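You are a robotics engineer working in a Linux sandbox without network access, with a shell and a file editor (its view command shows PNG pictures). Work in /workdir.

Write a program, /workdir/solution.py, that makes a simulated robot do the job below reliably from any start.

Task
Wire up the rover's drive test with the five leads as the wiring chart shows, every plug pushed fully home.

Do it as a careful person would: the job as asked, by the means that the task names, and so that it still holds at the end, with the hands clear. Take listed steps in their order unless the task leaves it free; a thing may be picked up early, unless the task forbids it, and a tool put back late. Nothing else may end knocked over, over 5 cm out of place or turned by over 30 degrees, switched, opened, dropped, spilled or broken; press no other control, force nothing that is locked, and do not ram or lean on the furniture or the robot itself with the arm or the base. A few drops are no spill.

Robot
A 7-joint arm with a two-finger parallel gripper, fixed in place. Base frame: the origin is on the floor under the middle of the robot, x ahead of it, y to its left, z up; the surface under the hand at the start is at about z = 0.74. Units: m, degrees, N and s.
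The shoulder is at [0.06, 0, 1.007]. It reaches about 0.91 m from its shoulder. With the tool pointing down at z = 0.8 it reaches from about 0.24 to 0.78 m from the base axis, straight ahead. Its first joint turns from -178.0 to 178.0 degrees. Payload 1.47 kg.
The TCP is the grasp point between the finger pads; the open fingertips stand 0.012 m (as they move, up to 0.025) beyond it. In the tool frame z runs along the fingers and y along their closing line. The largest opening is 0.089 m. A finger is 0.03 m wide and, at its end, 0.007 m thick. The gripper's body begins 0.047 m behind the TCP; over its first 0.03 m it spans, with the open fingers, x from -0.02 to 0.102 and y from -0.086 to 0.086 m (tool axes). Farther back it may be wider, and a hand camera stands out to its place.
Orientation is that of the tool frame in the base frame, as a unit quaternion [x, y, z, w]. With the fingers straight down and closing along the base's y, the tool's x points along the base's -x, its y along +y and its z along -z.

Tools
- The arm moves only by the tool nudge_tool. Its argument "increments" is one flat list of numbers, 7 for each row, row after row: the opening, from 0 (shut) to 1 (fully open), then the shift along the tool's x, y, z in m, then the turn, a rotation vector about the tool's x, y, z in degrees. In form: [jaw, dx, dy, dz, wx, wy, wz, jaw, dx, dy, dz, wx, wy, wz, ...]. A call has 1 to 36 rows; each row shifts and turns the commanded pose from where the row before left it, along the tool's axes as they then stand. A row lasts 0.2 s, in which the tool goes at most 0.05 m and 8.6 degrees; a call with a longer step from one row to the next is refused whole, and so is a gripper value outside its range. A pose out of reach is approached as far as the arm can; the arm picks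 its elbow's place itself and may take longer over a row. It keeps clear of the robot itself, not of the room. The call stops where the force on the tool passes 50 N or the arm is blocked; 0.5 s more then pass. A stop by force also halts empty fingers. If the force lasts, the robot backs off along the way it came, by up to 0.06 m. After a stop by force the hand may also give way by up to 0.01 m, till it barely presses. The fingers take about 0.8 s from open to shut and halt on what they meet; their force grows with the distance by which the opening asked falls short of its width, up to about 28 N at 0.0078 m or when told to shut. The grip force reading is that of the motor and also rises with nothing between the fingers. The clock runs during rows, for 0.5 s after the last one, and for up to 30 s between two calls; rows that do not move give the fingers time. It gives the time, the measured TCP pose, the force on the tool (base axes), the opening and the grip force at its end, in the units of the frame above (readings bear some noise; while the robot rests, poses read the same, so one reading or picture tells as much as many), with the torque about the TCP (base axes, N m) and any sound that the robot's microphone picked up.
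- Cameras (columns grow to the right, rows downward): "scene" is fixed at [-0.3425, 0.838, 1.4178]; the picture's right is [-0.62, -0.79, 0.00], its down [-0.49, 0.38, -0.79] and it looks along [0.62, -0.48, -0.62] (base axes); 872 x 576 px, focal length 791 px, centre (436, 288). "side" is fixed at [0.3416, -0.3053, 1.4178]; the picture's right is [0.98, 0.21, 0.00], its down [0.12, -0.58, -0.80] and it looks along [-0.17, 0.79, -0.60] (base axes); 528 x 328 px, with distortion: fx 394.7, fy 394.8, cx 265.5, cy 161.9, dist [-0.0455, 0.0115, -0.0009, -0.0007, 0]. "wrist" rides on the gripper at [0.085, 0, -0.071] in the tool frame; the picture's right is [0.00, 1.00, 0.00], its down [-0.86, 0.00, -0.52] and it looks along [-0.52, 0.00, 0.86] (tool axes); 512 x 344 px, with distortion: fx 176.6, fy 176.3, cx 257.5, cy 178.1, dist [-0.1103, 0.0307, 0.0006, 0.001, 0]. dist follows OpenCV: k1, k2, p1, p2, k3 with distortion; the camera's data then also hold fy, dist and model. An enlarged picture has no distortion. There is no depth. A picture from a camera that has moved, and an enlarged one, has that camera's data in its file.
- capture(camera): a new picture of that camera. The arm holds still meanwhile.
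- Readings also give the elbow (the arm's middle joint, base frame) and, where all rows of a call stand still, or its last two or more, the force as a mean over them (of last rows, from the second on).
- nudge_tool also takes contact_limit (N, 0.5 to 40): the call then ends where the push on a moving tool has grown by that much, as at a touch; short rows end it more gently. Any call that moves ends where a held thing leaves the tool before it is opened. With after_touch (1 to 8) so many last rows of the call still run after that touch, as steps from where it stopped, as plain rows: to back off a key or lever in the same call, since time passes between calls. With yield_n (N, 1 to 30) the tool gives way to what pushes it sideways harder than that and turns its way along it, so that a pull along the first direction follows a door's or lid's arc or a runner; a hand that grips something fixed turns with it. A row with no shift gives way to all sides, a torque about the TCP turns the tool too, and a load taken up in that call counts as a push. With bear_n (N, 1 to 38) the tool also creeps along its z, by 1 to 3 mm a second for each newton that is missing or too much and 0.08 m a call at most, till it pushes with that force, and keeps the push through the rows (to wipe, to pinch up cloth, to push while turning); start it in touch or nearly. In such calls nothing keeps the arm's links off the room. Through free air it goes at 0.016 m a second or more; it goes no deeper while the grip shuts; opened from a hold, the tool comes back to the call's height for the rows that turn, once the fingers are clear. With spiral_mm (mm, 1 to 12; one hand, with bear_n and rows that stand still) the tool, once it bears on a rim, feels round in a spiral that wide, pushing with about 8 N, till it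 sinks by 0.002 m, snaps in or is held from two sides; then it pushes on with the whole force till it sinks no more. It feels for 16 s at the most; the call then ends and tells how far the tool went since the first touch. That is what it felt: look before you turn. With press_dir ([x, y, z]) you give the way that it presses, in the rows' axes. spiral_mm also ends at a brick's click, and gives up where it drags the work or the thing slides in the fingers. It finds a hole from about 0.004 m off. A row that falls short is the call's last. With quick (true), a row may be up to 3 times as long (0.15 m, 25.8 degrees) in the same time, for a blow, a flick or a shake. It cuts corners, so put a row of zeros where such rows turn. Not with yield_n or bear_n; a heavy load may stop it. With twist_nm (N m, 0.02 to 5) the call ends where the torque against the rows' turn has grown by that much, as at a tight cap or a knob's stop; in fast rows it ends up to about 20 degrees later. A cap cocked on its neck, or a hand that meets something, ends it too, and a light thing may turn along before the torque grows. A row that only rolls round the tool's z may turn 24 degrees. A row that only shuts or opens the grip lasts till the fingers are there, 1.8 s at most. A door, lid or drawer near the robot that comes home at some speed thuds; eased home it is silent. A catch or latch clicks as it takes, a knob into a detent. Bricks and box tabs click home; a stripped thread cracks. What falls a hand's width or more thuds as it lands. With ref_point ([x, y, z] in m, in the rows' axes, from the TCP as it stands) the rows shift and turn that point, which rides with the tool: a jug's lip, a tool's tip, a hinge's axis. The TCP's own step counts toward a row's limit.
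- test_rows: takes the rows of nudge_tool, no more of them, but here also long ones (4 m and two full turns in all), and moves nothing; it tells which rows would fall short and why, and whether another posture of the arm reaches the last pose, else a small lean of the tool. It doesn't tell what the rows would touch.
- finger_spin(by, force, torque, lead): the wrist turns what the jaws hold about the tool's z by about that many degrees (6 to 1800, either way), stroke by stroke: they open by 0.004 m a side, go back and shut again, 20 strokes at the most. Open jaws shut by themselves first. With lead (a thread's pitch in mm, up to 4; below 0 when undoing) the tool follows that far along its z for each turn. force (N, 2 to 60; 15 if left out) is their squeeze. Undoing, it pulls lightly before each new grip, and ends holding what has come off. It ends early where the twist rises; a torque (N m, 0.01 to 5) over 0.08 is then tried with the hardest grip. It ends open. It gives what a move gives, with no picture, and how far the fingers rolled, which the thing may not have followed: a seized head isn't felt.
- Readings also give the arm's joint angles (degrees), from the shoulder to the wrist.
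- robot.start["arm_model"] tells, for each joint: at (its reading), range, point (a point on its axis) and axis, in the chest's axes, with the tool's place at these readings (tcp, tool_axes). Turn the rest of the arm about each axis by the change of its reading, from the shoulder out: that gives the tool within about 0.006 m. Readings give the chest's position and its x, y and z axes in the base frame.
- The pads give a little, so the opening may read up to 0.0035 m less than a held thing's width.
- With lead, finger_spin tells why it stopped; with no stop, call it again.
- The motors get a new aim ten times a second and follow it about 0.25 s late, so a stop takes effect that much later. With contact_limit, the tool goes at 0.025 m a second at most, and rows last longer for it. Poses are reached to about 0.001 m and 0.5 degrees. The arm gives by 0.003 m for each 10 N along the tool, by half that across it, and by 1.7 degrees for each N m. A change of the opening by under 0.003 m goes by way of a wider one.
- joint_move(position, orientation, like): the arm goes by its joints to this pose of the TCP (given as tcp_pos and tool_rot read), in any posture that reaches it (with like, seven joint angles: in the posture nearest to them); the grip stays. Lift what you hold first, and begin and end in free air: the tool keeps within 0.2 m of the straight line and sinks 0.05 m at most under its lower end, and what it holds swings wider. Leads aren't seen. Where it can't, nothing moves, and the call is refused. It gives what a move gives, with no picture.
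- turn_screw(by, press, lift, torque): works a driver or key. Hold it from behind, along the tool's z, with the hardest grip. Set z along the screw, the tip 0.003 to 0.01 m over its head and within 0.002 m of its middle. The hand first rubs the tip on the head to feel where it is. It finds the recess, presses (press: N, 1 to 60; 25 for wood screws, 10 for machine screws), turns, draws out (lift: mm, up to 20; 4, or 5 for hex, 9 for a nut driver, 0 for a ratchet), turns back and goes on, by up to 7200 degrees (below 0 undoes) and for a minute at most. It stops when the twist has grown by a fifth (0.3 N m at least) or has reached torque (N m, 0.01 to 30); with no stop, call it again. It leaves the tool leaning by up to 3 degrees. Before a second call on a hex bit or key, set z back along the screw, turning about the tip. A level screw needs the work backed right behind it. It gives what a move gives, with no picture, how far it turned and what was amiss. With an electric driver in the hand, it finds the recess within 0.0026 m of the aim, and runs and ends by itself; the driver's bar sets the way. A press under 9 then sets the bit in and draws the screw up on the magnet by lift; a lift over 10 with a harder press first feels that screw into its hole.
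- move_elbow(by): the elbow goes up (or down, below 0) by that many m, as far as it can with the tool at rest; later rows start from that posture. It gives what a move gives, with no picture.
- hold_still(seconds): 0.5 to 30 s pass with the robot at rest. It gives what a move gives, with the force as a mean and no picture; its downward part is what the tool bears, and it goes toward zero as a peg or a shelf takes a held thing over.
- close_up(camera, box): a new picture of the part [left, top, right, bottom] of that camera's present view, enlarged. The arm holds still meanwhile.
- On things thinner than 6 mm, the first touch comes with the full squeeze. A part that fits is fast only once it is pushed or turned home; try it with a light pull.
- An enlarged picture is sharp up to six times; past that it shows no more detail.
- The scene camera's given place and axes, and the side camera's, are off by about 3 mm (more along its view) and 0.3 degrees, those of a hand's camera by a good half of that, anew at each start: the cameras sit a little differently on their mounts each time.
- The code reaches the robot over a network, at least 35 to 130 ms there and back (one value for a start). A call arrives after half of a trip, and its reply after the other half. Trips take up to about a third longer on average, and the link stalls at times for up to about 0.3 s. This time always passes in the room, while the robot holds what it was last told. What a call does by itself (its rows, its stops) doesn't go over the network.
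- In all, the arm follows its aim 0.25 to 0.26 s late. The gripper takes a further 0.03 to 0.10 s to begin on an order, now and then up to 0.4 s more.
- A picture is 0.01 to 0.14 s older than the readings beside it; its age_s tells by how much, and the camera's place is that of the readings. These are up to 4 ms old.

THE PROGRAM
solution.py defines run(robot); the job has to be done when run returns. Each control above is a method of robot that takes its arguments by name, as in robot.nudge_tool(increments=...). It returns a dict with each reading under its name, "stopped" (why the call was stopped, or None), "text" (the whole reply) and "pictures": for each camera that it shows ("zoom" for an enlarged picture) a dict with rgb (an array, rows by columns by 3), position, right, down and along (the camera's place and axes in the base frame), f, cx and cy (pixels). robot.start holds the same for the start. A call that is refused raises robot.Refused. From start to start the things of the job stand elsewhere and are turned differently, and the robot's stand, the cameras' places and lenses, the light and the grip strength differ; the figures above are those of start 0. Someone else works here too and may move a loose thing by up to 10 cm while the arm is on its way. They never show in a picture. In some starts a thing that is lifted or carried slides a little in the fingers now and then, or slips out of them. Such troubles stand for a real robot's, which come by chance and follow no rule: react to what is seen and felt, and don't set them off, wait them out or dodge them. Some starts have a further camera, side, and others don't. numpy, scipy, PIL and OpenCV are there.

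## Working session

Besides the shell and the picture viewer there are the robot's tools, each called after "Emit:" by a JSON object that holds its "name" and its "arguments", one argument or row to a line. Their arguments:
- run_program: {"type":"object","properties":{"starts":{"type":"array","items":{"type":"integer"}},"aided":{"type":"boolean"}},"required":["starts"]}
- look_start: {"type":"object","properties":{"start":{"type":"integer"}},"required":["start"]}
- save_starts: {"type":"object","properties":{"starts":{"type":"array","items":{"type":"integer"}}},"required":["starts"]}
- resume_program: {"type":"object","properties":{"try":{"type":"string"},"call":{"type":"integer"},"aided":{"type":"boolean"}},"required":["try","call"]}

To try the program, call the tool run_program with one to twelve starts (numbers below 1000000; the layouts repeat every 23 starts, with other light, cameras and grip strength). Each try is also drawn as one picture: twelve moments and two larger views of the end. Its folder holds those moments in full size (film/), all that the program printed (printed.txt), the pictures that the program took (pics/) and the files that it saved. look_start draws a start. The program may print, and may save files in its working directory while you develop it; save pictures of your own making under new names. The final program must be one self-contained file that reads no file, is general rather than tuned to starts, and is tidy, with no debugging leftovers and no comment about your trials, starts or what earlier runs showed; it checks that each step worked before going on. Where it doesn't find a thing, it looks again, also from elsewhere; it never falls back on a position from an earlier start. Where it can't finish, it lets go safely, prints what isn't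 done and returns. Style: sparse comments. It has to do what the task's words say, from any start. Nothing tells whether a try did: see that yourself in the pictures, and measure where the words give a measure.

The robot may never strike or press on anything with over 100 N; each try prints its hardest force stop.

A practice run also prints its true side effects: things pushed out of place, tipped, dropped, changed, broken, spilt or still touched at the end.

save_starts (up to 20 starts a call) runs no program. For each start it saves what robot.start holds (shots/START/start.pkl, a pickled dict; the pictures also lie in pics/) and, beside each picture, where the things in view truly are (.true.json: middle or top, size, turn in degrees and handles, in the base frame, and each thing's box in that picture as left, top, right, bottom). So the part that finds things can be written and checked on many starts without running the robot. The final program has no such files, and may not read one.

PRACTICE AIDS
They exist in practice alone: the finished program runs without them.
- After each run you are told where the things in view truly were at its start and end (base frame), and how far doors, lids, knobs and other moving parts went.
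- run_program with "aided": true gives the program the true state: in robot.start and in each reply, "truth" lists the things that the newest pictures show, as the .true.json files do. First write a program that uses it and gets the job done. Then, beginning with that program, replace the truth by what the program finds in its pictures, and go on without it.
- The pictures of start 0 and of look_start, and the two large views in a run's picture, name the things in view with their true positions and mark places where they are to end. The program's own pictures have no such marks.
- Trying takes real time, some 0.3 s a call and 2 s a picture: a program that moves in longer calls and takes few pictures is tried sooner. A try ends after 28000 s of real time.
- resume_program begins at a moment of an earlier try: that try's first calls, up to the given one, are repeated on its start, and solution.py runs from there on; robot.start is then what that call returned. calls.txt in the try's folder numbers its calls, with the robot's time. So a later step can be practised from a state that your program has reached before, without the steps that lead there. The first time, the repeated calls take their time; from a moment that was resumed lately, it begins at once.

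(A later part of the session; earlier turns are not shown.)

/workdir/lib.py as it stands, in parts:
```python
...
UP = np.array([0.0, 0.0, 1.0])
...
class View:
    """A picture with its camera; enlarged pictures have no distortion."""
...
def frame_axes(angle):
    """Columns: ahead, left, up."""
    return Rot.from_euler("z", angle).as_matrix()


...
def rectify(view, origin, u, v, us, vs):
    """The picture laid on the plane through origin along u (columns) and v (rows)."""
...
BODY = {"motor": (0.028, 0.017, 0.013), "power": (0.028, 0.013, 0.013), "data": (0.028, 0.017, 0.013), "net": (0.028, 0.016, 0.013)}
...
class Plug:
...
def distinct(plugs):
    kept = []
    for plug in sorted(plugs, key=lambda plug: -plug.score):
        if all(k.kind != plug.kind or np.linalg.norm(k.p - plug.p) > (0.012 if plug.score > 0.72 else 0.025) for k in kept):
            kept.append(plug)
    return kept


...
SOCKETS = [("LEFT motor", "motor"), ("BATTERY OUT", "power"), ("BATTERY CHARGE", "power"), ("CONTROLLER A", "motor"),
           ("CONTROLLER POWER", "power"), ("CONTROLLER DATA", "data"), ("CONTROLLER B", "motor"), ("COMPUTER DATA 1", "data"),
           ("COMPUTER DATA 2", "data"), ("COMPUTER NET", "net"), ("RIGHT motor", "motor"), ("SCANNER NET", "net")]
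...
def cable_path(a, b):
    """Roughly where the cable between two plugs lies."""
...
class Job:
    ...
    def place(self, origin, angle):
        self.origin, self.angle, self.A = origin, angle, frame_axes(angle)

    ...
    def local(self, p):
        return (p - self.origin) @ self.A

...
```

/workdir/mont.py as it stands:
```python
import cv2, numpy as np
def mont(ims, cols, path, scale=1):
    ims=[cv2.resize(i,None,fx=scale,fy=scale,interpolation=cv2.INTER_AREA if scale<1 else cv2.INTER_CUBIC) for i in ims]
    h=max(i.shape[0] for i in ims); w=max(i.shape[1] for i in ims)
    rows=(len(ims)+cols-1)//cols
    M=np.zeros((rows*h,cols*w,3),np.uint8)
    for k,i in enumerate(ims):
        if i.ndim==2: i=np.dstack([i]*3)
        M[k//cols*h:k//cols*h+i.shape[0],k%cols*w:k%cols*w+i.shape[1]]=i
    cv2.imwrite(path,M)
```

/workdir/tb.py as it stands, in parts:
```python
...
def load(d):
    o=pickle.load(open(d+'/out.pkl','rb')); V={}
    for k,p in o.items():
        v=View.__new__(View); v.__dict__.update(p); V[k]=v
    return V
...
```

```bash
cd /workdir && grep -v "short\|hand #" runs/011_start6/printed.txt | cut -c1-200 | head -50; echo; grep -v "short" runs/011_start2/printed.txt | cut -c1-200 | head -110
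```

```text
survey [485.5 419.5 740. ] 45.036115398907015 [ 1.6  0.7 -4.1  2.8  2.1 -0. ]
#35 t43 over 0:(-59,286,11,0.81) 3:(-51,197,11,0.82) 6:(-91,-311,27,0.81) 10:(-53,-393,27,0.79) 1:(-45,149,3,0.80) 4:(-47,59,3,0.80) 5:(-101,-13,-5,0.84) 8:(-115,-101,-5,0.83) 9:(-63,-155,-5,0.79) 11:
 -> 0 LEFT motor lean, side (8, -1)
   grip #46 motor [-59.7 285.4   6.4] y5 p-1 r1 s1.00 crowd 0 gap 27.2 off [0. 0. 0.] true-est [ 0.4 -0.4 -0.4] yaw -1 tilt 90 z [0.74, 0.753]
    #68 nudge_tool stopped in row 16: the force on the tool changed by as much as was asked; the commanded po snap [-1.5, -1.4, -1.1]
   seat #75 [-0.   0.1  0. ] s1.00 true-est [0.  0.1 0. ] yaw -0 tilt 90 z [0.765, 0.779]
#80 t104 over 3:(-49,195,3,0.83) 6:(-91,-311,27,0.80) 10:(-53,-393,27,0.80) 1:(-44,150,3,0.81) 4:(-47,59,3,0.80) 5:(-287,51,-101,0.66) 8:(-101,-13,-5,0.84) 9:(-63,-156,-5,0.68) 11:(-68,-245,-5,0.77)
 -> 4 CONTROLLER POWER lean, side (8, -1)
   grip #89 power [-47.3  58.7   7. ] y-1 p0 r1 s1.00 crowd 0 gap 23.3 off [0. 0. 0.] true-est [-0.1 -0.7 -1. ] yaw 0 tilt 90 z [0.74, 0.753]
    #105 nudge_tool stopped in row 15: the force on the tool changed by as much as was asked; the commanded po snap [-1.7, -0.9, 0.1]
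   seat #114 [ 0.1 -0.   0. ] s1.00 true-est [-0.2 -0.2  0. ] yaw -0 tilt 90 z [0.765, 0.779]
#119 t154 over 3:(-50,195,3,0.83) 6:(-91,-311,27,0.81) 10:(-54,-392,27,0.80) 1:(-44,148,11,0.81) 5:(-286,50,-101,0.63) 8:(-102,-13,-5,0.84) 9:(-63,-155,-5,0.71) 11:(-68,-245,-5,0.76)
 -> 3 CONTROLLER A lean, side (8, -1)
   grip #128 motor [-50.9 195.8   6.3] y3 p-1 r0 s1.00 crowd 0 gap 27.0 off [0. 0. 0.] true-est [ 0.1  0.1 -0.3] yaw 0 tilt 90 z [0.74, 0.753]
    #147 nudge_tool stopped in row 14: the force on the tool changed by as much as was asked; the commanded po snap [-2.2, -1.5, 0.0]
   seat #154 [-0.   0.3  0. ] s1.00 true-est [-0.1  0.5  0. ] yaw -0 tilt 90 z [0.765, 0.779]
#159 t204 over 6:(-91,-311,27,0.80) 10:(-54,-393,27,0.79) 1:(-44,148,11,0.81) 5:(-287,51,-101,0.66) 8:(-101,-13,-5,0.84) 9:(-63,-156,-5,0.68) 11:(-68,-245,-5,0.77)
 -> 1 BATTERY OUT lean, side (8, -1)
   grip #168 power [-44.3 147.2   7.1] y8 p0 r-1 s1.00 crowd 0 gap 23.2 off [0. 0. 0.] true-est [-0.2 -0.1 -1.1] yaw -0 tilt 90 z [0.74, 0.753]
    #186 nudge_tool stopped in row 9: the force on the tool changed by as much as was asked; the commanded pos None [0.2, -1.3, 0.1]
BATTERY OUT: the tip did not enter
#199 t254 over 6:(-91,-311,27,0.80) 10:(-54,-392,27,0.80) 1:(-43,147,11,0.81) 5:(-287,52,-101,0.65) 8:(-102,-13,-5,0.84) 9:(-63,-156,-5,0.72) 11:(-68,-245,-5,0.76)
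 -> 10 RIGHT motor lean, side (8, 1)
   grip #210 motor [ -53.3 -394.6    6.6] y24 p-1 r-1 s1.00 crowd 0 gap 27.3 off [0. 0. 0.] true-est [ 0.   0.1 -0.6] yaw -0 tilt 90 z [0.74, 0.753]
    #229 nudge_tool stopped in row 16: the force on the tool changed by as much as was asked; the commanded po snap [-0.7, -2.2, 0.9]
   seat #236 [-0.3  0.1 -0. ] s1.00 true-est [-0.4  0.1  0. ] yaw -0 tilt 91 z [0.765, 0.779]
#241 t313 over 6:(-60,-296,-21,0.84) 1:(-43,147,11,0.80) 5:(-100,-13,-5,0.84) 8:(-114,-101,-5,0.83) 9:(-63,-155,-5,0.80) 11:(-68,-246,-5,0.78)
 -> 5 CONTROLLER DATA lean, side (8, -1)
   grip #252 data [-104.   -12.9    6.7] y-9 p-1 r-1 s1.00 crowd 0 gap 27.3 off [0. 0. 0.] true-est [ 0.4  0.2 -0.8] yaw 1 tilt 90 z [0.74, 0.753]
    #270 nudge_tool stopped in row 14: the force on the tool changed by as much as was asked; the commanded po snap [-2.4, -2.9, 1.2]
   seat #279 [-0.2  0.3  0. ] s0.91 true-est [-0.4 -0.2  0. ] yaw -0 tilt 91 z [0.765, 0.779]
#284 t371 over 6:(-61,-296,-21,0.84) 1:(-43,147,11,0.81) 8:(-287,52,-101,0.66) 9:(-63,-156,-5,0.68) 11:(-68,-245,-5,0.77)
 -> 8 COMPUTER DATA 2 lean, side (8, -1)
COMPUTER DATA 2: the plug is not where it was seen
#292 t379 over 6:(-61,-296,-21,0.84) 1:(-43,147,11,0.81) 8:(-286,51,-101,0.65) 9:(-63,-156,-5,0.69) 11:(-68,-245,-5,0.77)
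 -> 11 SCANNER NET lean, side (8, 1)
   grip #303 net [ -69.3 -244.6    7.1] y-3 p-1 r1 s1.00 crowd 0 gap 26.2 off [0. 0. 0.] true-est [ 0.4  0.1 -1.1] yaw 0 tilt 90 z [0.74, 0.753]
    #322 nudge_tool stopped in row 18: the force on the tool changed by as much as was asked; the commanded po snap [-1.9, -1.3, 0.2]
    refused joint_move it found no way there; nothing moved
   seat #331 [0.1 0.1 0. ] s1.00 true-est [-0.5 -0.4  0. ] yaw -0 tilt 91 z [0.765, 0.779]
#336 t443 over 6:(-60,-297,-21,0.84) 1:(-44,146,11,0.80) 8:(-112,-105,-21,0.86) 9:(-61,-171,51,0.77)
 -> 9 COMPUTER NET lean, side (8, 1)
   grip #345 net [ -62.1 -170.1    7.4] y54 p-1 r-1 s1.00 crowd 0 gap 26.2 off [0. 0. 0.] true-est [ 0.1 -0.2 -1.3] yaw 0 tilt 90 z [0.74, 0.753]
    #367 nudge_tool stopped in row 19: the force on the tool changed by as much as was asked; the commanded po snap [-1.2, -1.0, -0.4]
   seat #376 [ 0.  -0.1  0. ] s1.00 true-est [-0.4 -0.6  0. ] yaw -0 tilt 91 z [0.765, 0.779]
#381 t499 over 6:(-60,-296,-21,0.85) 1:(-44,146,11,0.81) 8:(-113,-105,-21,0.86)
 -> 6 CONTROLLER B lean, side (8, 1)
   grip #390 motor [ -59.8 -295.4    6.5] y-20 p-1 r-2 s1.00 crowd 0 gap 24.5 off [0.  1.4 0. ] true-est [-0.5 -0.3 -0.5] yaw -0 tilt 90 z [0.74, 0.753]
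    #412 nudge_tool stopped in row 16: the force on the tool changed by as much as was asked; the commanded po snap [-0.1, -0.9, 0.0]
   seat #421 [-0.3 -0.2  0. ] s1.00 true-est [-0.2 -0.1  0. ] yaw -0 tilt 91 z [0.765, 0.779]

survey [450.4 526.4 740. ] 45.02444150376191 [-1.4  1.   0.6  0.9 -0.9  2.6]
#40 t53 over 0:(-42,320,-5,0.84) 3:(-54,231,-5,0.85) 6:(-88,-327,-29,0.85) 10:(-127,-408,-29,0.83) 1:(-47,124,-13,0.84) 4:(-65,36,-13,0.81) 5:(-105,85,11,0.82) 8:(-84,-6,11,0.73) 9:(-105,-144,-21,0.83
 -> 0 LEFT motor lean, side (8, -1)
    refused joint_move it found no way there; nothing moved
   grip #49 motor [-43.6 320.2   5.9] y-7 p-1 r4 s1.00 crowd 7 gap 27.8 off [0. 0. 0.] true-est [-0.7  0.7  0.1] yaw -0 tilt 90 z [0.74, 0.753]
   hand #58 gap 17.0 F [ 0.1 -0.1  0.5] q [   2.    49.6 -133.7] true-est [-1.5  0.2  1.1] yaw -0 tilt 90 z [0.74, 0.753]
   hand #63 gap 17.0 F [ 0.   0.6 -1.1] q [   1.6   62.9 -142.2] true-est [-0.5 -0.  -0.3] yaw 0 tilt 94 z [0.764, 0.78]
   hand #66 gap 17.0 F [-0.  -0.3 -0.2] q [   1.9   57.7 -143.4] true-est [-0.8  0.1  0.5] yaw -0 tilt 94 z [0.764, 0.78]
    #67 nudge_tool stopped in row 11: the force on the tool changed by as much as was asked; the commanded po None [-0.4, 1.6, -1.7]
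LEFT motor: the tip did not enter
#80 t101 over 0:(-43,318,-5,0.81) 3:(-53,231,3,0.82) 6:(-89,-327,-29,0.84) 10:(-127,-408,-29,0.83) 1:(-46,123,-13,0.79) 4:(-65,35,-13,0.79) 5:(-105,88,19,0.84) 8:(-84,-6,11,0.86) 9:(-106,-144,-21,0.81
 -> 5 CONTROLLER DATA lean, side (8, -1)
   grip #89 data [-106.6   86.1    6.5] y15 p-2 r3 s0.97 crowd 0 gap 27.6 off [0. 0. 0.] true-est [-0.8  0.5  0.5] yaw -0 tilt 89 z [0.74, 0.754]
   hand #95 gap 17.3 F [-0.1  0.1 -0.3] q [  13.8  111.2 -168.1] true-est [-0.7  0.3  0.5] yaw -1 tilt 89 z [0.74, 0.754]
   hand #100 gap 17.0 F [-0.9 -1.3 -0.1] q [   9.6  101.9 -165.8] true-est [-0.5 -0.4  0.3] yaw -0 tilt 91 z [0.766, 0.78]
   hand #104 gap 17.0 F [-0.7  0.3 -0.1] q [   9.8   99.1 -165.9] true-est [-0.8  0.3 -0. ] yaw 0 tilt 91 z [0.765, 0.779]
    #105 nudge_tool stopped in row 10: the force on the tool changed by as much as was asked; the commanded po None [-0.1, -0.1, -0.6]
CONTROLLER DATA: the tip did not enter
#118 t152 over 0:(-43,319,-5,0.81) 3:(-53,231,3,0.82) 6:(-89,-327,-29,0.84) 10:(-127,-409,-29,0.83) 1:(-47,123,-13,0.79) 4:(-65,35,-13,0.80) 5:(-104,87,19,0.85) 8:(-65,-5,19,0.90) 9:(-105,-144,-21,0.8
 -> 10 RIGHT motor lean, side (8, 1)
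   grip #129 motor [-128.1 -407.2    6.1] y-26 p-1 r-1 s1.00 crowd 0 gap 27.2 off [0. 0. 0.] true-est [-0.9  0.3 -0.1] yaw -0 tilt 90 z [0.74, 0.753]
   hand #137 gap 17.3 F [-1.3 -0.2  0.8] q [-11.  104.  166.3] true-est [-0.9 -0.5  0.9] yaw -0 tilt 90 z [0.74, 0.753]
   hand #142 gap 16.9 F [ 0.1 -0.7 -0.3] q [ -5.   91.3 152.2] true-est [-0.8  0.4  0.7] yaw -0 tilt 91 z [0.767, 0.781]
   hand #148 gap 16.9 F [-1.1 -0.1  0.1] q [ -5.1  87.3 152.8] true-est [-1.7 -0.  -0.2] yaw -0 tilt 90 z [0.766, 0.779]
    #150 nudge_tool stopped in row 14: the force on the tool changed by as much as was asked; the commanded po snap [-0.5, -1.4, 0.2]
   seat #157 [ 0.1 -0.1 -0. ] s1.00 true-est [-0.8  0.6  0. ] yaw -0 tilt 90 z [0.765, 0.779]
#167 t224 over 0:(-43,320,-5,0.84) 3:(-54,231,3,0.84) 6:(-61,-319,-37,0.81) 1:(-46,123,-13,0.84) 4:(-65,36,-13,0.81) 5:(-105,86,19,0.82) 8:(-65,-5,19,0.76) 9:(-105,-144,-21,0.83) 11:(-133,-230,-21,0.8
 -> 11 SCANNER NET lean, side (8, 1)
   grip #178 net [-134.6 -228.3    5.9] y-18 p0 r1 s1.00 crowd 0 gap 26.2 off [0. 0. 0.] true-est [-1.1  0.1  0.1] yaw -1 tilt 90 z [0.74, 0.753]
   hand #187 gap 15.8 F [-0.6  0.5  0. ] q [-26.1 123.3 166.6] true-est [-1.1 -0.1  1.1] yaw 0 tilt 90 z [0.74, 0.753]
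   hand #192 gap 15.8 F [-0.2 -0.8 -0.6] q [-21.2  77.2 137.2] true-est [-1.8  0.1  0.3] yaw 0 tilt 90 z [0.765, 0.779]
   hand #196 gap 15.8 F [-0.1 -0.1  0.4] q [-20.8  73.8 137.7] true-est [-1.2 -0.4  0.8] yaw -0 tilt 90 z [0.766, 0.779]
    #197 nudge_tool stopped in row 12: the force on the tool changed by as much as was asked; the commanded po None [0.3, -0.4, 0.1]
SCANNER NET: the tip did not enter
    #202 nudge_tool stopped in row 10: the force on the tool changed by as much as was asked; the commanded po None [0.2, 0.1, 0.8]
#215 t300 over 0:(-43,320,-5,0.85) 3:(-54,231,3,0.84) 6:(-59,-319,-37,0.82) 1:(-47,124,-13,0.84) 4:(-65,36,-13,0.80) 5:(-104,86,19,0.82) 8:(-65,-5,19,0.76) 9:(-106,-168,-21,0.80) 11:(-135,-231,-21,0.7
 -> 9 COMPUTER NET lean, side (8, -1)
   grip #224 net [-106.8 -166.4    6.9] y-17 p0 r0 s1.00 crowd 0 gap 26.1 off [0. 0. 0.] true-est [-0.8  0.5 -0.9] yaw -0 tilt 90 z [0.74, 0.753]
   hand #230 gap 16.0 F [ 0.1 -0.6  0.4] q [   2.1  120.4 -166.2] true-est [-0.7  0.4  0.1] yaw -0 tilt 90 z [0.74, 0.753]
   hand #235 gap 16.0 F [-0.2 -0.2 -0.5] q [  37.    98.5 -173.7] true-est [-0.5 -0.1 -0. ] yaw -0 tilt 90 z [0.764, 0.777]
   hand #241 gap 16.0 F [-0.4  0.1 -0.8] q [  36.9   95.5 -173.7] true-est [-0.9 -0.2 -0.5] yaw 0 tilt 90 z [0.765, 0.779]
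    #242 nudge_tool stopped in row 10: the force on the tool changed by as much as was asked; the commanded po None [-0.1, 0.9, 0.5]
COMPUTER NET: the tip did not enter
    #247 nudge_tool stopped in row 11: the force on the tool changed by as much as was asked; the commanded po None [-0.2, 0.0, 0.5]
#255 t350 over 0:(-43,319,-5,0.81) 3:(-53,231,3,0.82) 6:(-51,-320,-37,0.83) 1:(-47,123,-13,0.79) 4:(-65,35,-13,0.79) 5:(-104,87,19,0.86) 8:(-65,-5,19,0.90) 9:(-105,-168,-13,0.79) 11:(-90,-266,-13,0.77
 -> 1 BATTERY OUT lean, side (8, -1)
   grip #264 power [-46.5 124.    6.2] y-13 p1 r-2 s1.00 crowd 0 gap 23.5 off [0. 0. 0.] true-est [-1.6  0.9 -0.2] yaw 0 tilt 90 z [0.74, 0.753]
   hand #273 gap 13.0 F [ 0.8 -0.   2.6] q [   2.2   94.  -137.6] true-est [-0.8  0.3 -0.2] yaw 0 tilt 90 z [0.74, 0.753]
   hand #278 gap 12.9 F [ 0.   0.1 -0.9] q [   6.6   81.6 -146.1] true-est [-1.2 -0.5  0.2] yaw -0 tilt 89 z [0.764, 0.778]
   hand #284 gap 12.9 F [ 0.6 -0.6 -0.5] q [   6.9   77.4 -146.8] true-est [-1.2 -0.5 -0. ] yaw 0 tilt 89 z [0.765, 0.779]
    #285 nudge_tool stopped in row 11: the force on the tool changed by as much as was asked; the commanded po None [-1.4, 1.4, -0.7]
BATTERY OUT: the tip did not enter
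    #290 nudge_tool stopped in row 12: the force on the tool changed by as much as was asked; the commanded po None [0.2, 0.0, 0.6]
#298 t403 over 0:(-43,319,-5,0.81) 3:(-54,231,3,0.82) 6:(-51,-320,-37,0.84) 1:(-47,123,-13,0.80) 4:(-65,37,-13,0.78) 5:(-103,89,19,0.84) 8:(-65,-5,19,0.90) 9:(-105,-168,-13,0.79) 11:(-91,-266,-13,0.77
 -> 4 CONTROLLER POWER lean, side (8, -1)
   grip #307 power [-65.5  36.    6.8] y-18 p-0 r-2 s1.00 crowd 0 gap 23.3 off [0. 0. 0.] true-est [-1.2  1.2 -0.8] yaw -0 tilt 90 z [0.74, 0.753]
   hand #316 gap 13.4 F [-1.  -0.7  1. ] q [   2.4  105.2 -140.9] true-est [-1.7 -0.1  0.3] yaw 1 tilt 90 z [0.74, 0.753]
   hand #321 gap 12.8 F [-0.3  0.7 -1. ] q [   6.8  100.8 -162.1] true-est [-0.8  0.2 -0.1] yaw 0 tilt 90 z [0.765, 0.779]
   hand #325 gap 12.8 F [ 0.2 -0.1 -1.5] q [   7.    96.9 -162.8] true-est [-1.   0.1  0.5] yaw -0 tilt 90 z [0.766, 0.779]
    #327 nudge_tool stopped in row 14: the force on the tool changed by as much as was asked; the commanded po snap [0.4, -0.4, 0.0]
   seat #334 [-0.1  0.3 -0. ] s1.00 true-est [-0.7  0.6  0. ] yaw -0 tilt 90 z [0.765, 0.779]
#339 t452 over 0:(-43,318,-5,0.81) 3:(-53,231,3,0.82) 6:(-51,-320,-37,0.83) 1:(-42,121,-5,0.79) 5:(-99,86,27,0.87) 8:(-65,-5,19,0.90) 9:(-105,-168,-13,0.79) 11:(-89,-267,-13,0.77)
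 -> 0 LEFT motor lean, side (8, -1)
    refused joint_move it found no way there; nothing moved
   grip #348 motor [-43.7 320.    6. ] y-6 p-1 r2 s1.00 crowd 24 gap 24.6 off [-0.  -1.4  0. ] true-est [-0.6  0.9  0. ] yaw 0 tilt 90 z [0.74, 0.753]
   hand #356 gap 17.4 F [-0.4  1.2  0.2] q [   2.1   50.2 -134.3] true-est [-0.5 -0.2  1. ] yaw 0 tilt 90 z [0.74, 0.753]
   hand #361 gap 17.4 F [0.  0.7 0.6] q [   1.5   61.2 -143.1] true-est [-0.8 -0.5  0.2] yaw -0 tilt 91 z [0.765, 0.779]
   hand #367 gap 16.7 F [-0.1 -0.4 -0.7] q [   1.7   56.1 -143.8] true-est [-0.9  0.8  0.2] yaw -0 tilt 91 z [0.766, 0.779]
    #369 nudge_tool stopped in row 14: the force on the tool changed by as much as was asked; the commanded po snap [-2.3, -0.1, -0.9]
    refused joint_move it found no way there; nothing moved
   seat #376 [-0.   0.6  0.1] s1.00 true-est [-0.6  1.1  0. ] yaw -0 tilt 90 z [0.765, 0.779]
#381 t502 over 3:(-53,230,3,0.83) 6:(-51,-320,-37,0.83) 1:(-42,122,-5,0.78) 5:(-99,86,27,0.87) 8:(-65,-5,19,0.91) 9:(-105,-168,-13,0.79) 11:(-90,-266,-13,0.77)
 -> 8 COMPUTER DATA 2 lean, side (8, 1)
   grip #392 data [-66.9  -4.8   6.3] y19 p-0 r1 s1.00 crowd 0 gap 24.5 off [-0.  -1.4  0. ] true-est [-0.8  1.1 -0.3] yaw -0 tilt 90 z [0.74, 0.753]
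   hand #398 gap 17.3 F [ 0.9 -0.1 -0.1] q [ -0.8 109.5 166.2] true-est [-0.9  0.1  0.7] yaw -0 tilt 90 z [0.74, 0.753]
   hand #403 gap 17.0 F [-0.2  0.4 -0.7] q [ -8.  101.5 164.4] true-est [-1.4  0.2 -0.2] yaw 0 tilt 90 z [0.765, 0.778]
   hand #409 gap 17.0 F [-1.  -0.1 -1.2] q [ -7.8  98.8 164.1] true-est [-0.9  0.4  0.1] yaw -0 tilt 90 z [0.765, 0.779]
    #411 nudge_tool stopped in row 15: the force on the tool changed by as much as was asked; the commanded po snap [-0.2, 0.2, -0.4]
   seat #418 [ 0.2 -0.2  0. ] s0.97 true-est [-0.3  0.6  0. ] yaw -0 tilt 91 z [0.765, 0.779]
#423 t558 over 3:(-53,229,3,0.81) 6:(-50,-317,-29,0.83) 1:(-39,124,11,0.79) 5:(-285,-171,99,0.64) 9:(-99,-169,-13,0.68) 11:(-90,-267,-13,0.79)
 -> 3 CONTROLLER A lean, side (8, -1)
    refused joint_move it found no way there; nothing moved
   grip #434 motor [-54.3 230.3   6. ] y1 p-0 r-1 s1.00 crowd 0 gap 27.3 off [0. 0. 0.] true-est [-0.6  0.9  0. ] yaw 0 tilt 90 z [0.74, 0.753]
   hand #443 gap 16.6 F [ 0.3 -0.  -0.3] q [   2.8   80.6 -145.8] true-est [-0.6  0.3  1. ] yaw 0 tilt 90 z [0.74, 0.753]
   hand #448 gap 16.6 F [-0.1 -0.2  0.8] q [   1.3   97.5 -160.9] true-est [-1.2  0.2  0.9] yaw -0 tilt 91 z [0.767, 0.78]
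   hand #454 gap 16.6 F [-0.6  0.7  0.1] q [   1.7   94.3 -161.5] true-est [-1.1 -0.1  0.7] yaw -0 tilt 90 z [0.766, 0.78]
    #456 nudge_tool stopped in row 16: the force on the tool changed by as much as was asked; the commanded po snap [-3.0, -2.3, 0.4]
   seat #463 [-0.1  0.3  0. ] s1.00 true-est [-0.7  1.2  0. ] yaw -0 tilt 90 z [0.765, 0.779]
#468 t620 over 6:(-51,-320,-37,0.83) 1:(-39,125,11,0.80) 5:(-104,70,67,0.86) 9:(-101,-168,-13,0.69) 11:(-90,-266,-13,0.77)
 -> 9 COMPUTER NET lean, side (8, 1)
   grip #479 net [-106.2 -167.4    6.1] y-12 p1 r1 s0.75 crowd 4 gap 26.2 off [-4.2  0.   0. ] true-est [-0.7  0.7 -0.1] yaw -1 tilt 90 z [0.74, 0.753]
   hand #488 gap 16.4 F [-0.2 -0.1 -0.1] q [-26.4 121.1 167.2] true-est [-0.6  0.   0.9] yaw 0 tilt 90 z [0.74, 0.753]
   hand #493 gap 16.4 F [-0.2  1.5  0.1] q [-24.3 100.7 149.6] true-est [-1.4  0.2  0.9] yaw -0 tilt 89 z [0.768, 0.781]
   hand #497 gap 16.4 F [-2.   2.5  1.1] q [-23.6  97.  149.7] true-est [-0.9 -0.6  0.1] yaw -0 tilt 89 z [0.765, 0.779]
    #498 nudge_tool None pop [-4.7, -0.1, 2.0]
    #499 nudge_tool stopped in row 17: the force on the tool changed by as much as was asked; the commanded po snap [-3.8, -1.1, 1.6]
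   seat #506 [ 0.2 -0.3 -0. ] s1.00 true-est [-0.9 -0.   0. ] yaw -0 tilt 89 z [0.765, 0.779]
#511 t679 over 6:(-49,-317,-29,0.83) 1:(-42,120,35,0.82) 5:(-23,-193,19,0.65) 11:(-84,-270,3,0.78)
 -> 6 CONTROLLER B lean, side (8, -1)
   grip #522 motor [ -51.3 -317.8    6.4] y-31 p-1 r-1 s0.95 crowd 196 gap 24.4 off [-0.   1.4  3.4] true-est [-0.8  0.7 -0.4] yaw 0 tilt 90 z [0.74, 0.753]
   hand #531 gap 16.8 F [0.  0.  3.6] q [   0.1   95.3 -166.3] true-est [ 1.4 -0.2  0.6] yaw -0 tilt 90 z [0.74, 0.753]
    #532 nudge_tool stopped in row 1: the force on the tool passed its limit at 50 N (the readings are from af None [-0.3, -0.8, 1.2]
    #533 nudge_tool None pop, pop [0.0, -1.4, -0.4]
   hand #536 gap 2.6 F [0.4 0.3 0.8] q [  13.   104.1 -169.2] true-est [ 30.4 -17.1  34.8] yaw 90 tilt 128 z [0.785, 0.831]
CONTROLLER B: the plug slipped out
#542 t720 over 6:(-74,-164,-37,0.75) 1:(-43,120,27,0.80) 5:(-119,23,59,0.85) 11:(-26,-150,-29,0.82)
 -> 1 BATTERY OUT lean, side (8, -1)
   grip #551 power [-43.3 119.    6.4] y22 p1 r-2 s0.98 crowd 0 gap 23.4 off [0. 0. 0.] true-est [-1.4  1.2 -0.4] yaw -0 tilt 90 z [0.74, 0.753]
   hand #557 gap 13.2 F [-0.4  1.  -0.6] q [  21.5   95.2 -169.3] true-est [-1.  -0.4  0.6] yaw -0 tilt 90 z [0.74, 0.753]
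   hand #562 gap 12.7 F [-0.1  0.7  0.1] q [  17.5   81.6 -140.6] true-est [-1.3  0.3  0.7] yaw -0 tilt 89 z [0.767, 0.78]
```

View /workdir/runs/011_start2/film.png

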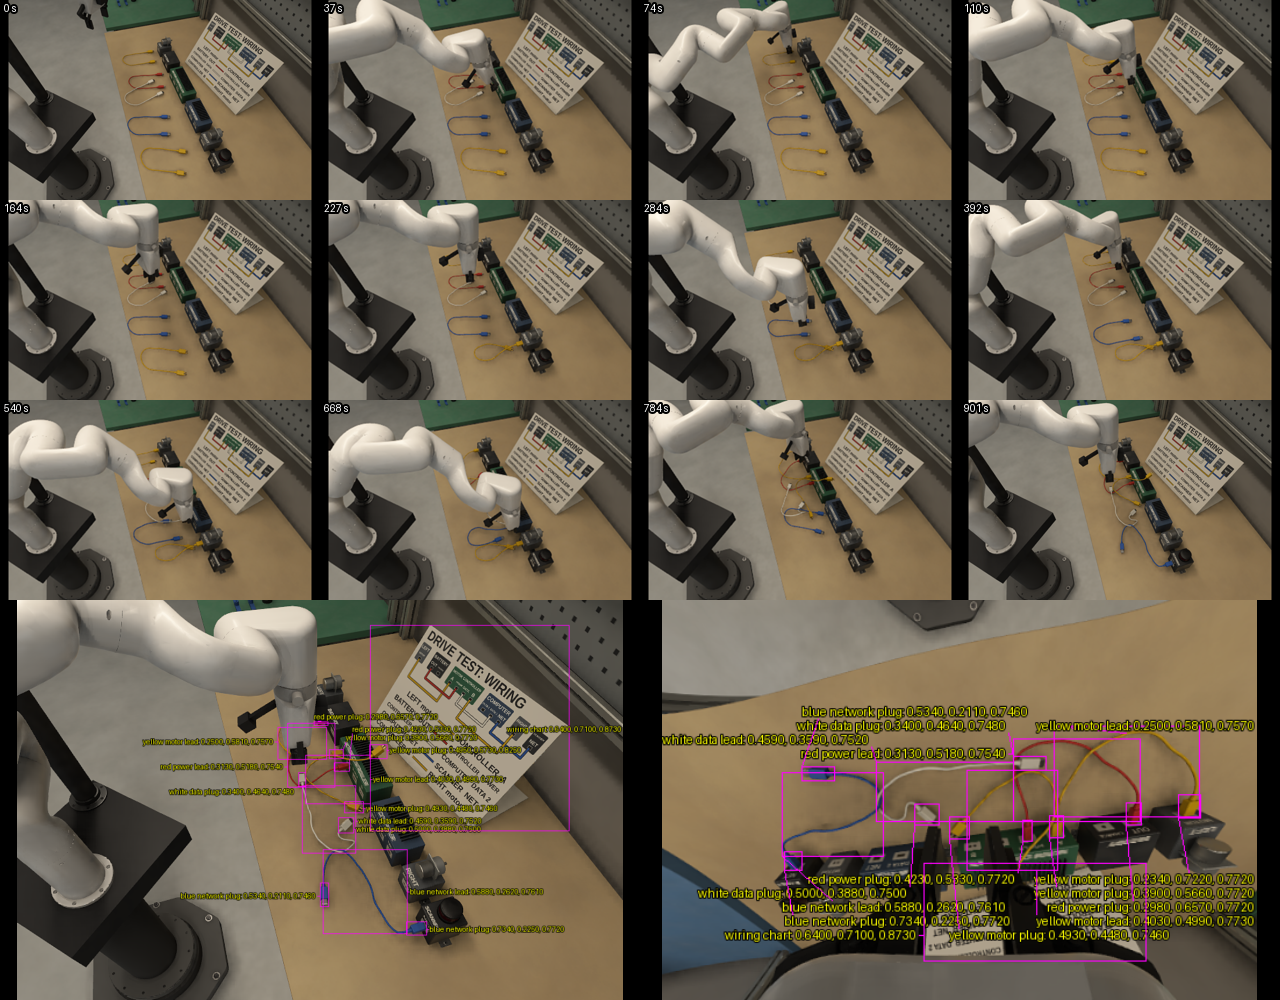

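```bash
cd /workdir && cat > pics.py <<'E'
import sys,glob,cv2,os
from mont import mont
d=glob.glob('runs/*'+sys.argv[1])[-1] if not os.path.isdir(sys.argv[1]) else sys.argv[1]
d=sorted(glob.glob('runs/*'+sys.argv[1]))[-1]
fs=sorted(glob.glob(d+'/pics/*_zoom.png'),key=lambda f:int(os.path.basename(f).split('_')[0]))
import pickle
L=pickle.load(open(d+'/log.pkl','rb'))['views']
assert len(L)==len(fs),(len(L),len(fs))
ims=[]
for spec in sys.argv[2].split(','):
    a,b=(spec.split('-')*2)[:2] if '-' not in spec else spec.split('-')
    for f,v in zip(fs,L):
        if int(a)<=v['n']<=int(b):
            i=cv2.imread(f)[::-1,::-1].copy(); cv2.putText(i,str(v['n']),(5,25),0,.8,(0,0,255),2); ims.append(i)
mont(ims,int(sys.argv[3]) if len(sys.argv)>3 else 4,'v/a.png',float(sys.argv[4]) if len(sys.argv)>4 else .75)
E
python3 pics.py 011_start2 464-531; grep -B2 -A0 "did not enter" runs/011_start*/printed.txt | grep short | cut -c1-120; grep "^ *short" runs/011_start2/printed.txt | head -20
```

```text
runs/011_start2/printed.txt-   short #67 [-8.7 -0.1 -0.9] F [ 0.8  1.4 -1.7]
runs/011_start2/printed.txt-   short #105 [-8.7 -0.2 -0.5] F [-0.1  0.  -0.6]
runs/011_start2/printed.txt-   short #197 [-12.4  -0.9   0. ] F [-0.1 -0.5  0.1]
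runs/011_start2/printed.txt-   short #242 [-11.3   0.6   0.5] F [0.6 0.7 0.5]
runs/011_start2/printed.txt-   short #285 [-8.2  1.1  0.4] F [ 0.   2.  -0.7]
runs/011_start6/printed.txt-   short #186 [-9.3 -0.3  0.6] F [-0.8 -1.1  0.1]
   short #67 [-8.7 -0.1 -0.9] F [ 0.8  1.4 -1.7]
   short #105 [-8.7 -0.2 -0.5] F [-0.1  0.  -0.6]
   short #149 [-6.8  0.7 -0.5] F [-4.7  0.6 -0.8]
   short #149 [-6.8  0.7 -0.5] F [-4.7  0.6 -0.8]
   short #150 [ 0.1  0.5 -0.3] F [-1.3 -0.6  0.2]
   short #197 [-12.4  -0.9   0. ] F [-0.1 -0.5  0.1]
   short #242 [-11.3   0.6   0.5] F [0.6 0.7 0.5]
   short #285 [-8.2  1.1  0.4] F [ 0.   2.  -0.7]
   short #326 [-6.7  0.9  0.2] F [-5.6 -0.9  1.8]
   short #326 [-6.7  0.9  0.2] F [-5.6 -0.9  1.8]
   short #327 [0.1 1.  0. ] F [-0.  -0.6  0. ]
   short #368 [-6.5  0.9 -0.9] F [-4.6  1.6 -0.5]
   short #368 [-6.5  0.9 -0.9] F [-4.6  1.6 -0.5]
   short #369 [-0.1  1.4 -0.7] F [-1.7  1.6 -0.9]
   short #410 [-6.7  0.3 -0.3] F [-5.4 -0.1  2.1]
   short #410 [-6.7  0.3 -0.3] F [-5.4 -0.1  2.1]
   short #411 [ 0.3  0.6 -0.5] F [ 0.   0.3 -0.4]
   short #455 [-6.9  0.7 -0.8] F [-4.2 -0.8  0.2]
   short #455 [-6.9  0.7 -0.8] F [-4.2 -0.8  0.2]
   short #456 [ 0.2  1.1 -0.7] F [-3.7  0.5  0.4]
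```

View /workdir/v/a.png

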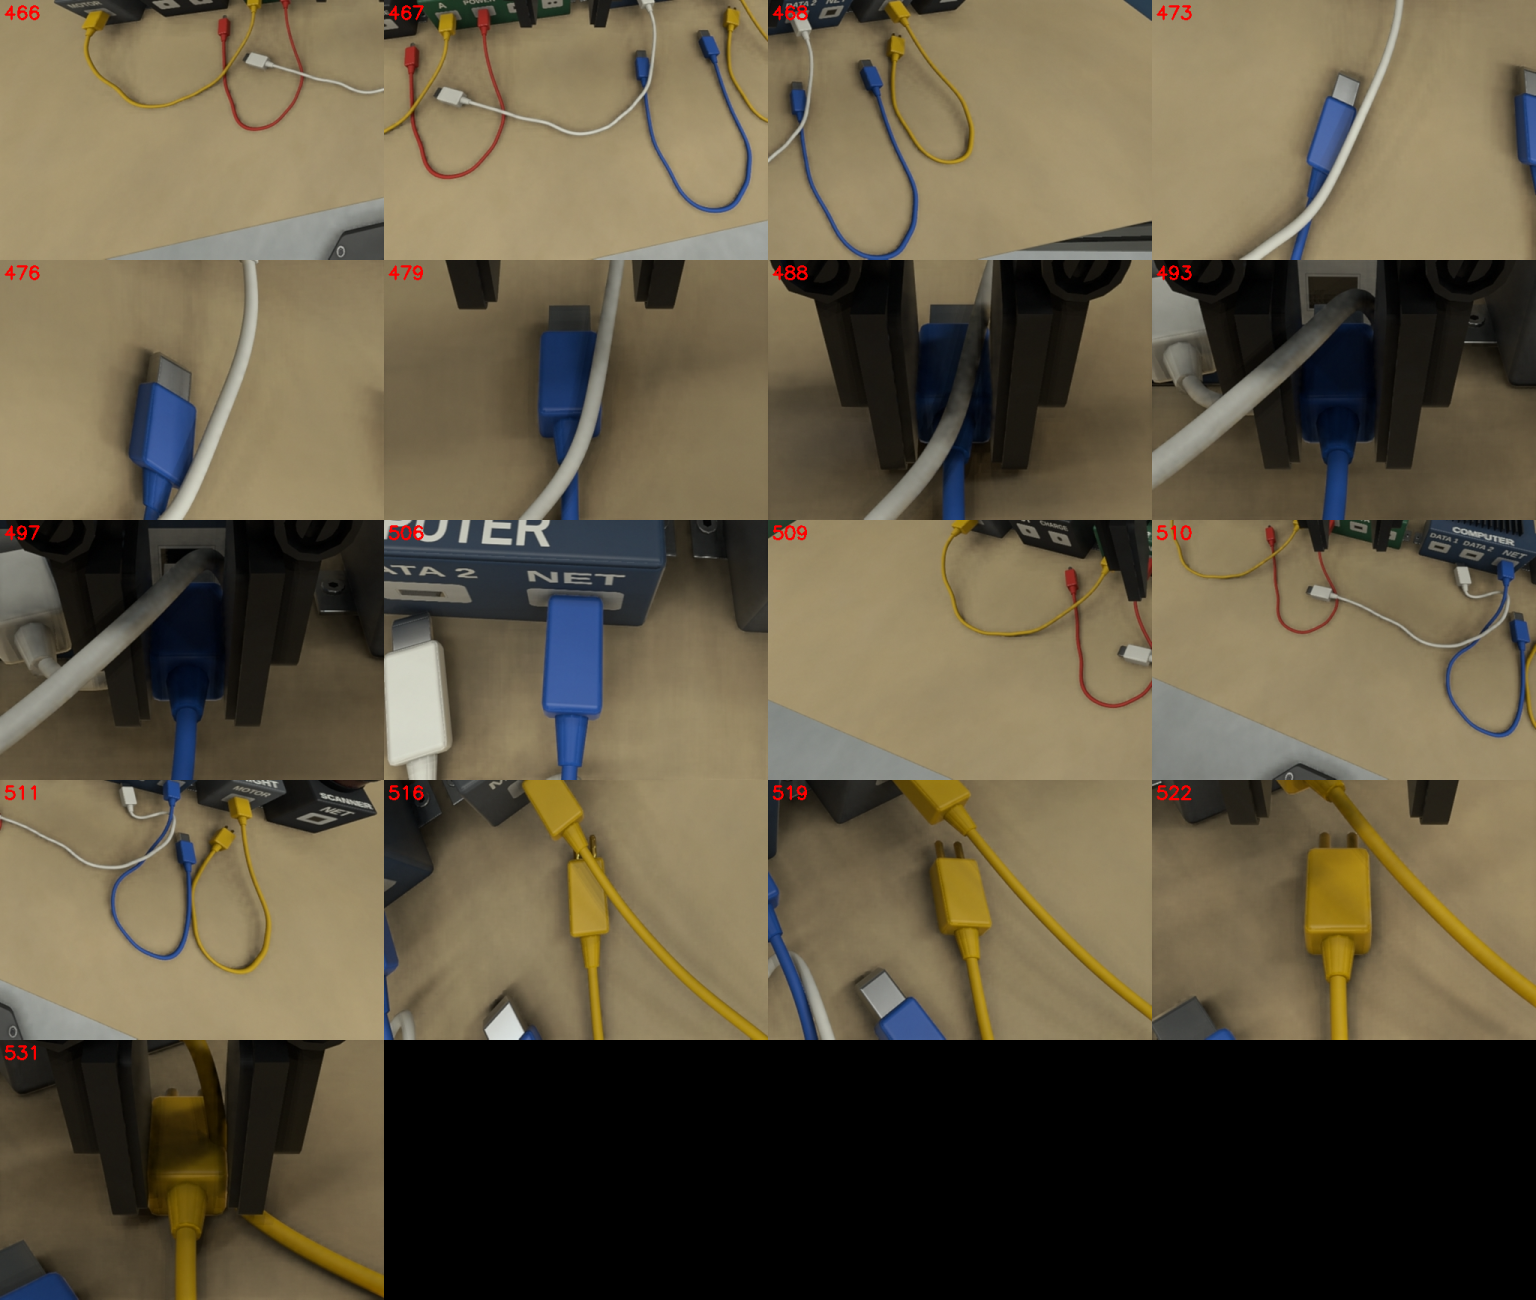

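```bash
cd /workdir && cat > lg.py <<'E'
from lib import *
import pickle,glob,os,sys
from mont import mont
np.set_printoptions(suppress=True,linewidth=200,precision=1)
NAMES = {"motor": "yellow motor plug", "power": "red power plug", "data": "white data plug", "net": "blue network plug"}
def load(tag):
    d=sorted(glob.glob('/workdir/runs/*'+tag))[-1]
    L=pickle.load(open(d+'/log.pkl','rb'))
    fs=sorted(glob.glob(d+'/pics/*_zoom.png'),key=lambda f:int(os.path.basename(f).split('_')[0]))
    V={}
    for f,p in zip(fs,L['views']):
        v=View.__new__(View); v.__dict__.update(p); v.rgb=cv2.imread(f)[...,::-1].copy(); V[p['n']]=v
    j=Job.__new__(Job); j.place(L['origin'],L['angle']); j.tint=L['tint']; j.seats=[Plug(k,p,j.A) for (_,k),p in zip(SOCKETS,L['seats'])]; j.seated=set(); j.trouble={}
    return j,V
def true_plugs(v):
    t=v.truth_all; t=t['things'] if isinstance(t,dict) else t; out=[]
    for k,n in NAMES.items():
        for x in t:
            if x['name']==n: out.append(Plug(k,x['centre'],frame_axes(math.radians(x.get('yaw',0)+90))))
    return out
def flatten(j,views,res=0.001,z=0.01):
    out=None
    for v in views:
        img,seen=rectify(v,j.origin+UP*z,-j.A[:,1],-j.A[:,0],np.arange(-0.38,0.5,res),np.arange(-0.02,0.27,res))
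        if out is None: out=np.zeros_like(img)
        out[seen]=img[seen]
    return out[...,::-1].copy()
E
cat > t1.py <<'E'
from lg import *
ims=[]
for tag,ns in (('011_start6',(35,80,119,159,241,284,336,381,426,466)),('011_start2',(167,339,423,468))):
  j,V=load(tag)
  for n in ns:
    vs=[V[k] for k in (n-2,n,n-1)]
    im=flatten(j,vs)
    P=sorted(true_plugs(V[n-1])+true_plugs(V[n])+true_plugs(V[n-2]),key=lambda p:-j.local(p.p)[1]); P=distinct(P)
    for kind in BODY:
        Q=sorted([p for p in P if p.kind==kind],key=lambda p:-j.local(p.p)[1])
        for a,b in zip(Q[::2],Q[1::2]):
            C=cable_path(a,b); ray=C-vs[0].c; C=vs[0].c+ray*((j.origin[2]+.01-vs[0].c[2])/ray[:,2:])
            l=j.local(C); pts=np.column_stack([(0.38-l[:,1])*1000,(0.02-l[:,0])*1000])
            for q in pts[::2]: cv2.circle(im,(int(q[0]),int(q[1])),1,(255,0,255),-1)
    cv2.putText(im,str(n),(5,280),0,.7,(0,0,255),2); ims.append(im)
mont(ims,2,'v/a.png')
E
python3 t1.py
```

```text
Traceback (most recent call last):
  File "/workdir/t1.py", line 6, in <module>
    vs=[V[k] for k in (n-2,n,n-1)]
        ~^^^
KeyError: 165
```

View /workdir/v/a.png

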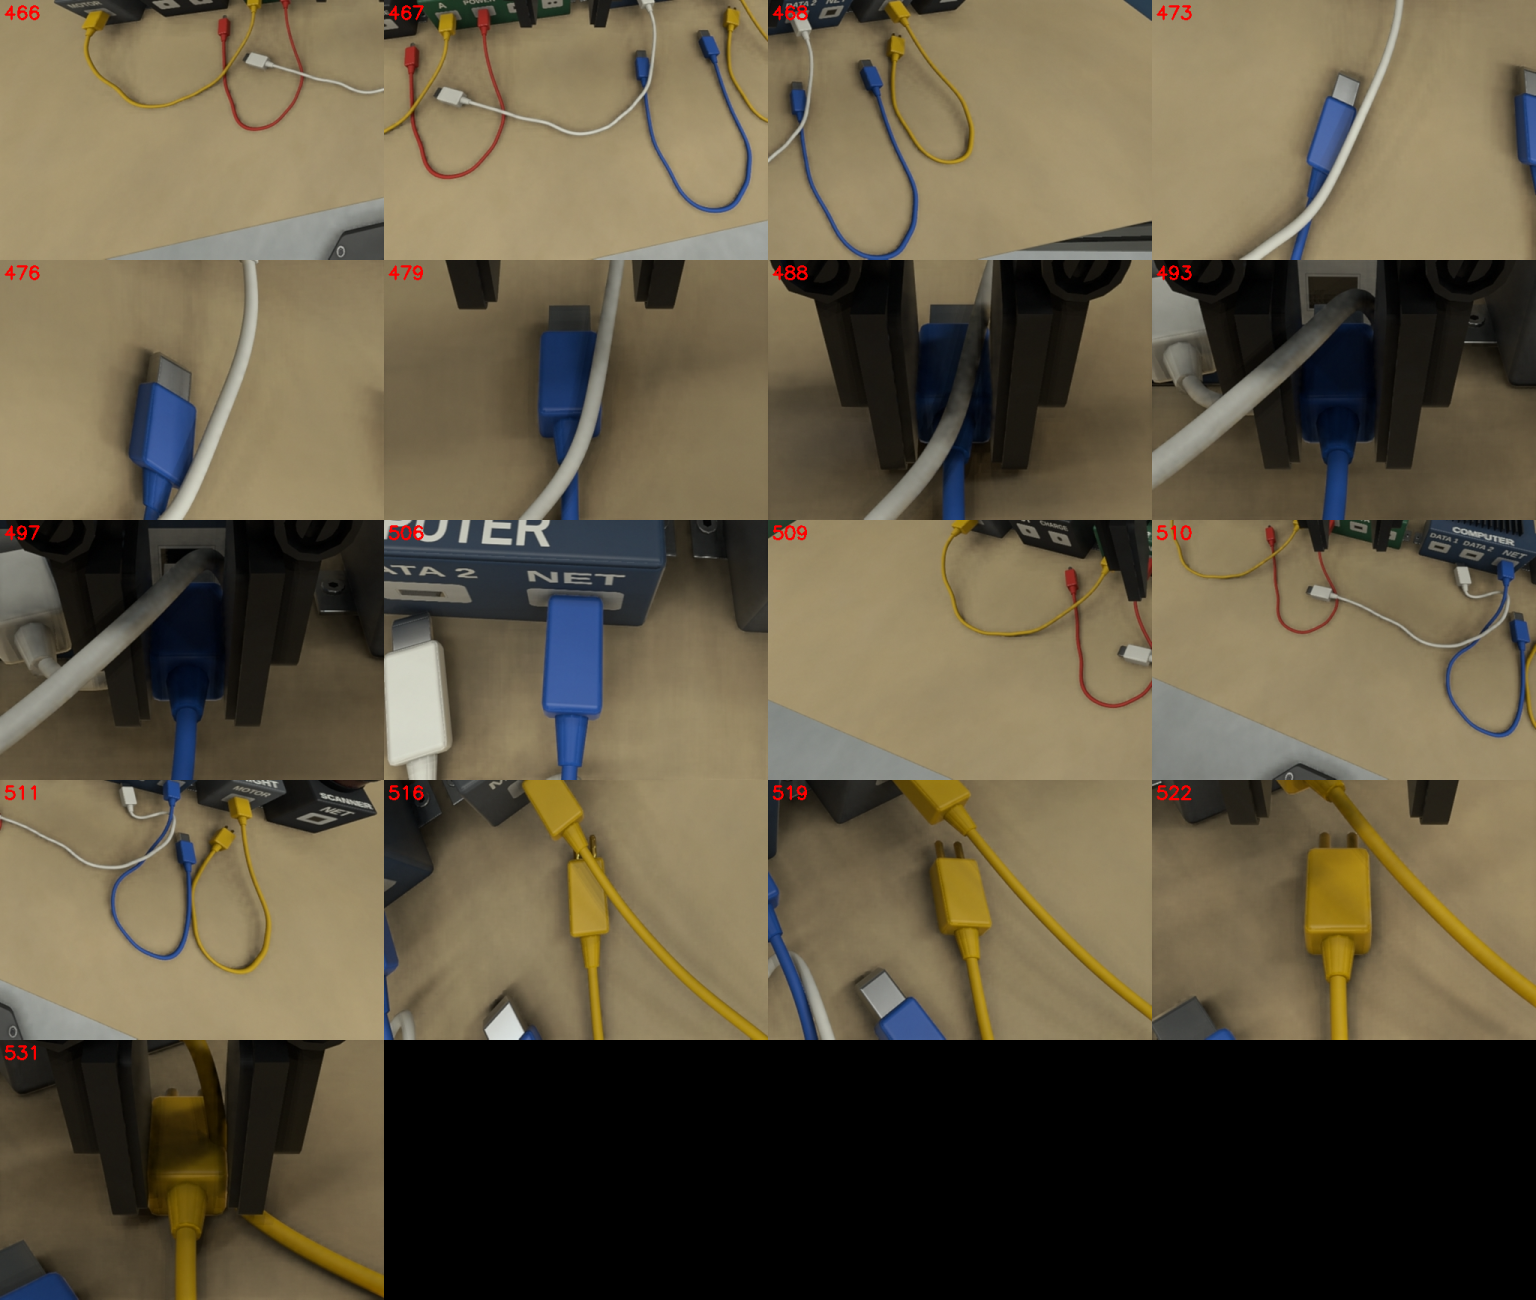

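```bash
cd /workdir && sed -i 's/(167,339,423,468)/(215,339,423,468)/' t1.py && python3 t1.py && echo ok
```

```text
Traceback (most recent call last):
  File "/workdir/t1.py", line 6, in <module>
    vs=[V[k] for k in (n-2,n,n-1)]
        ~^^^
KeyError: 213
```

```bash
cd /workdir && sed -i 's/(215,339,423,468)/(339,423,468)/' t1.py && python3 t1.py && echo ok
```

```text
ok
```

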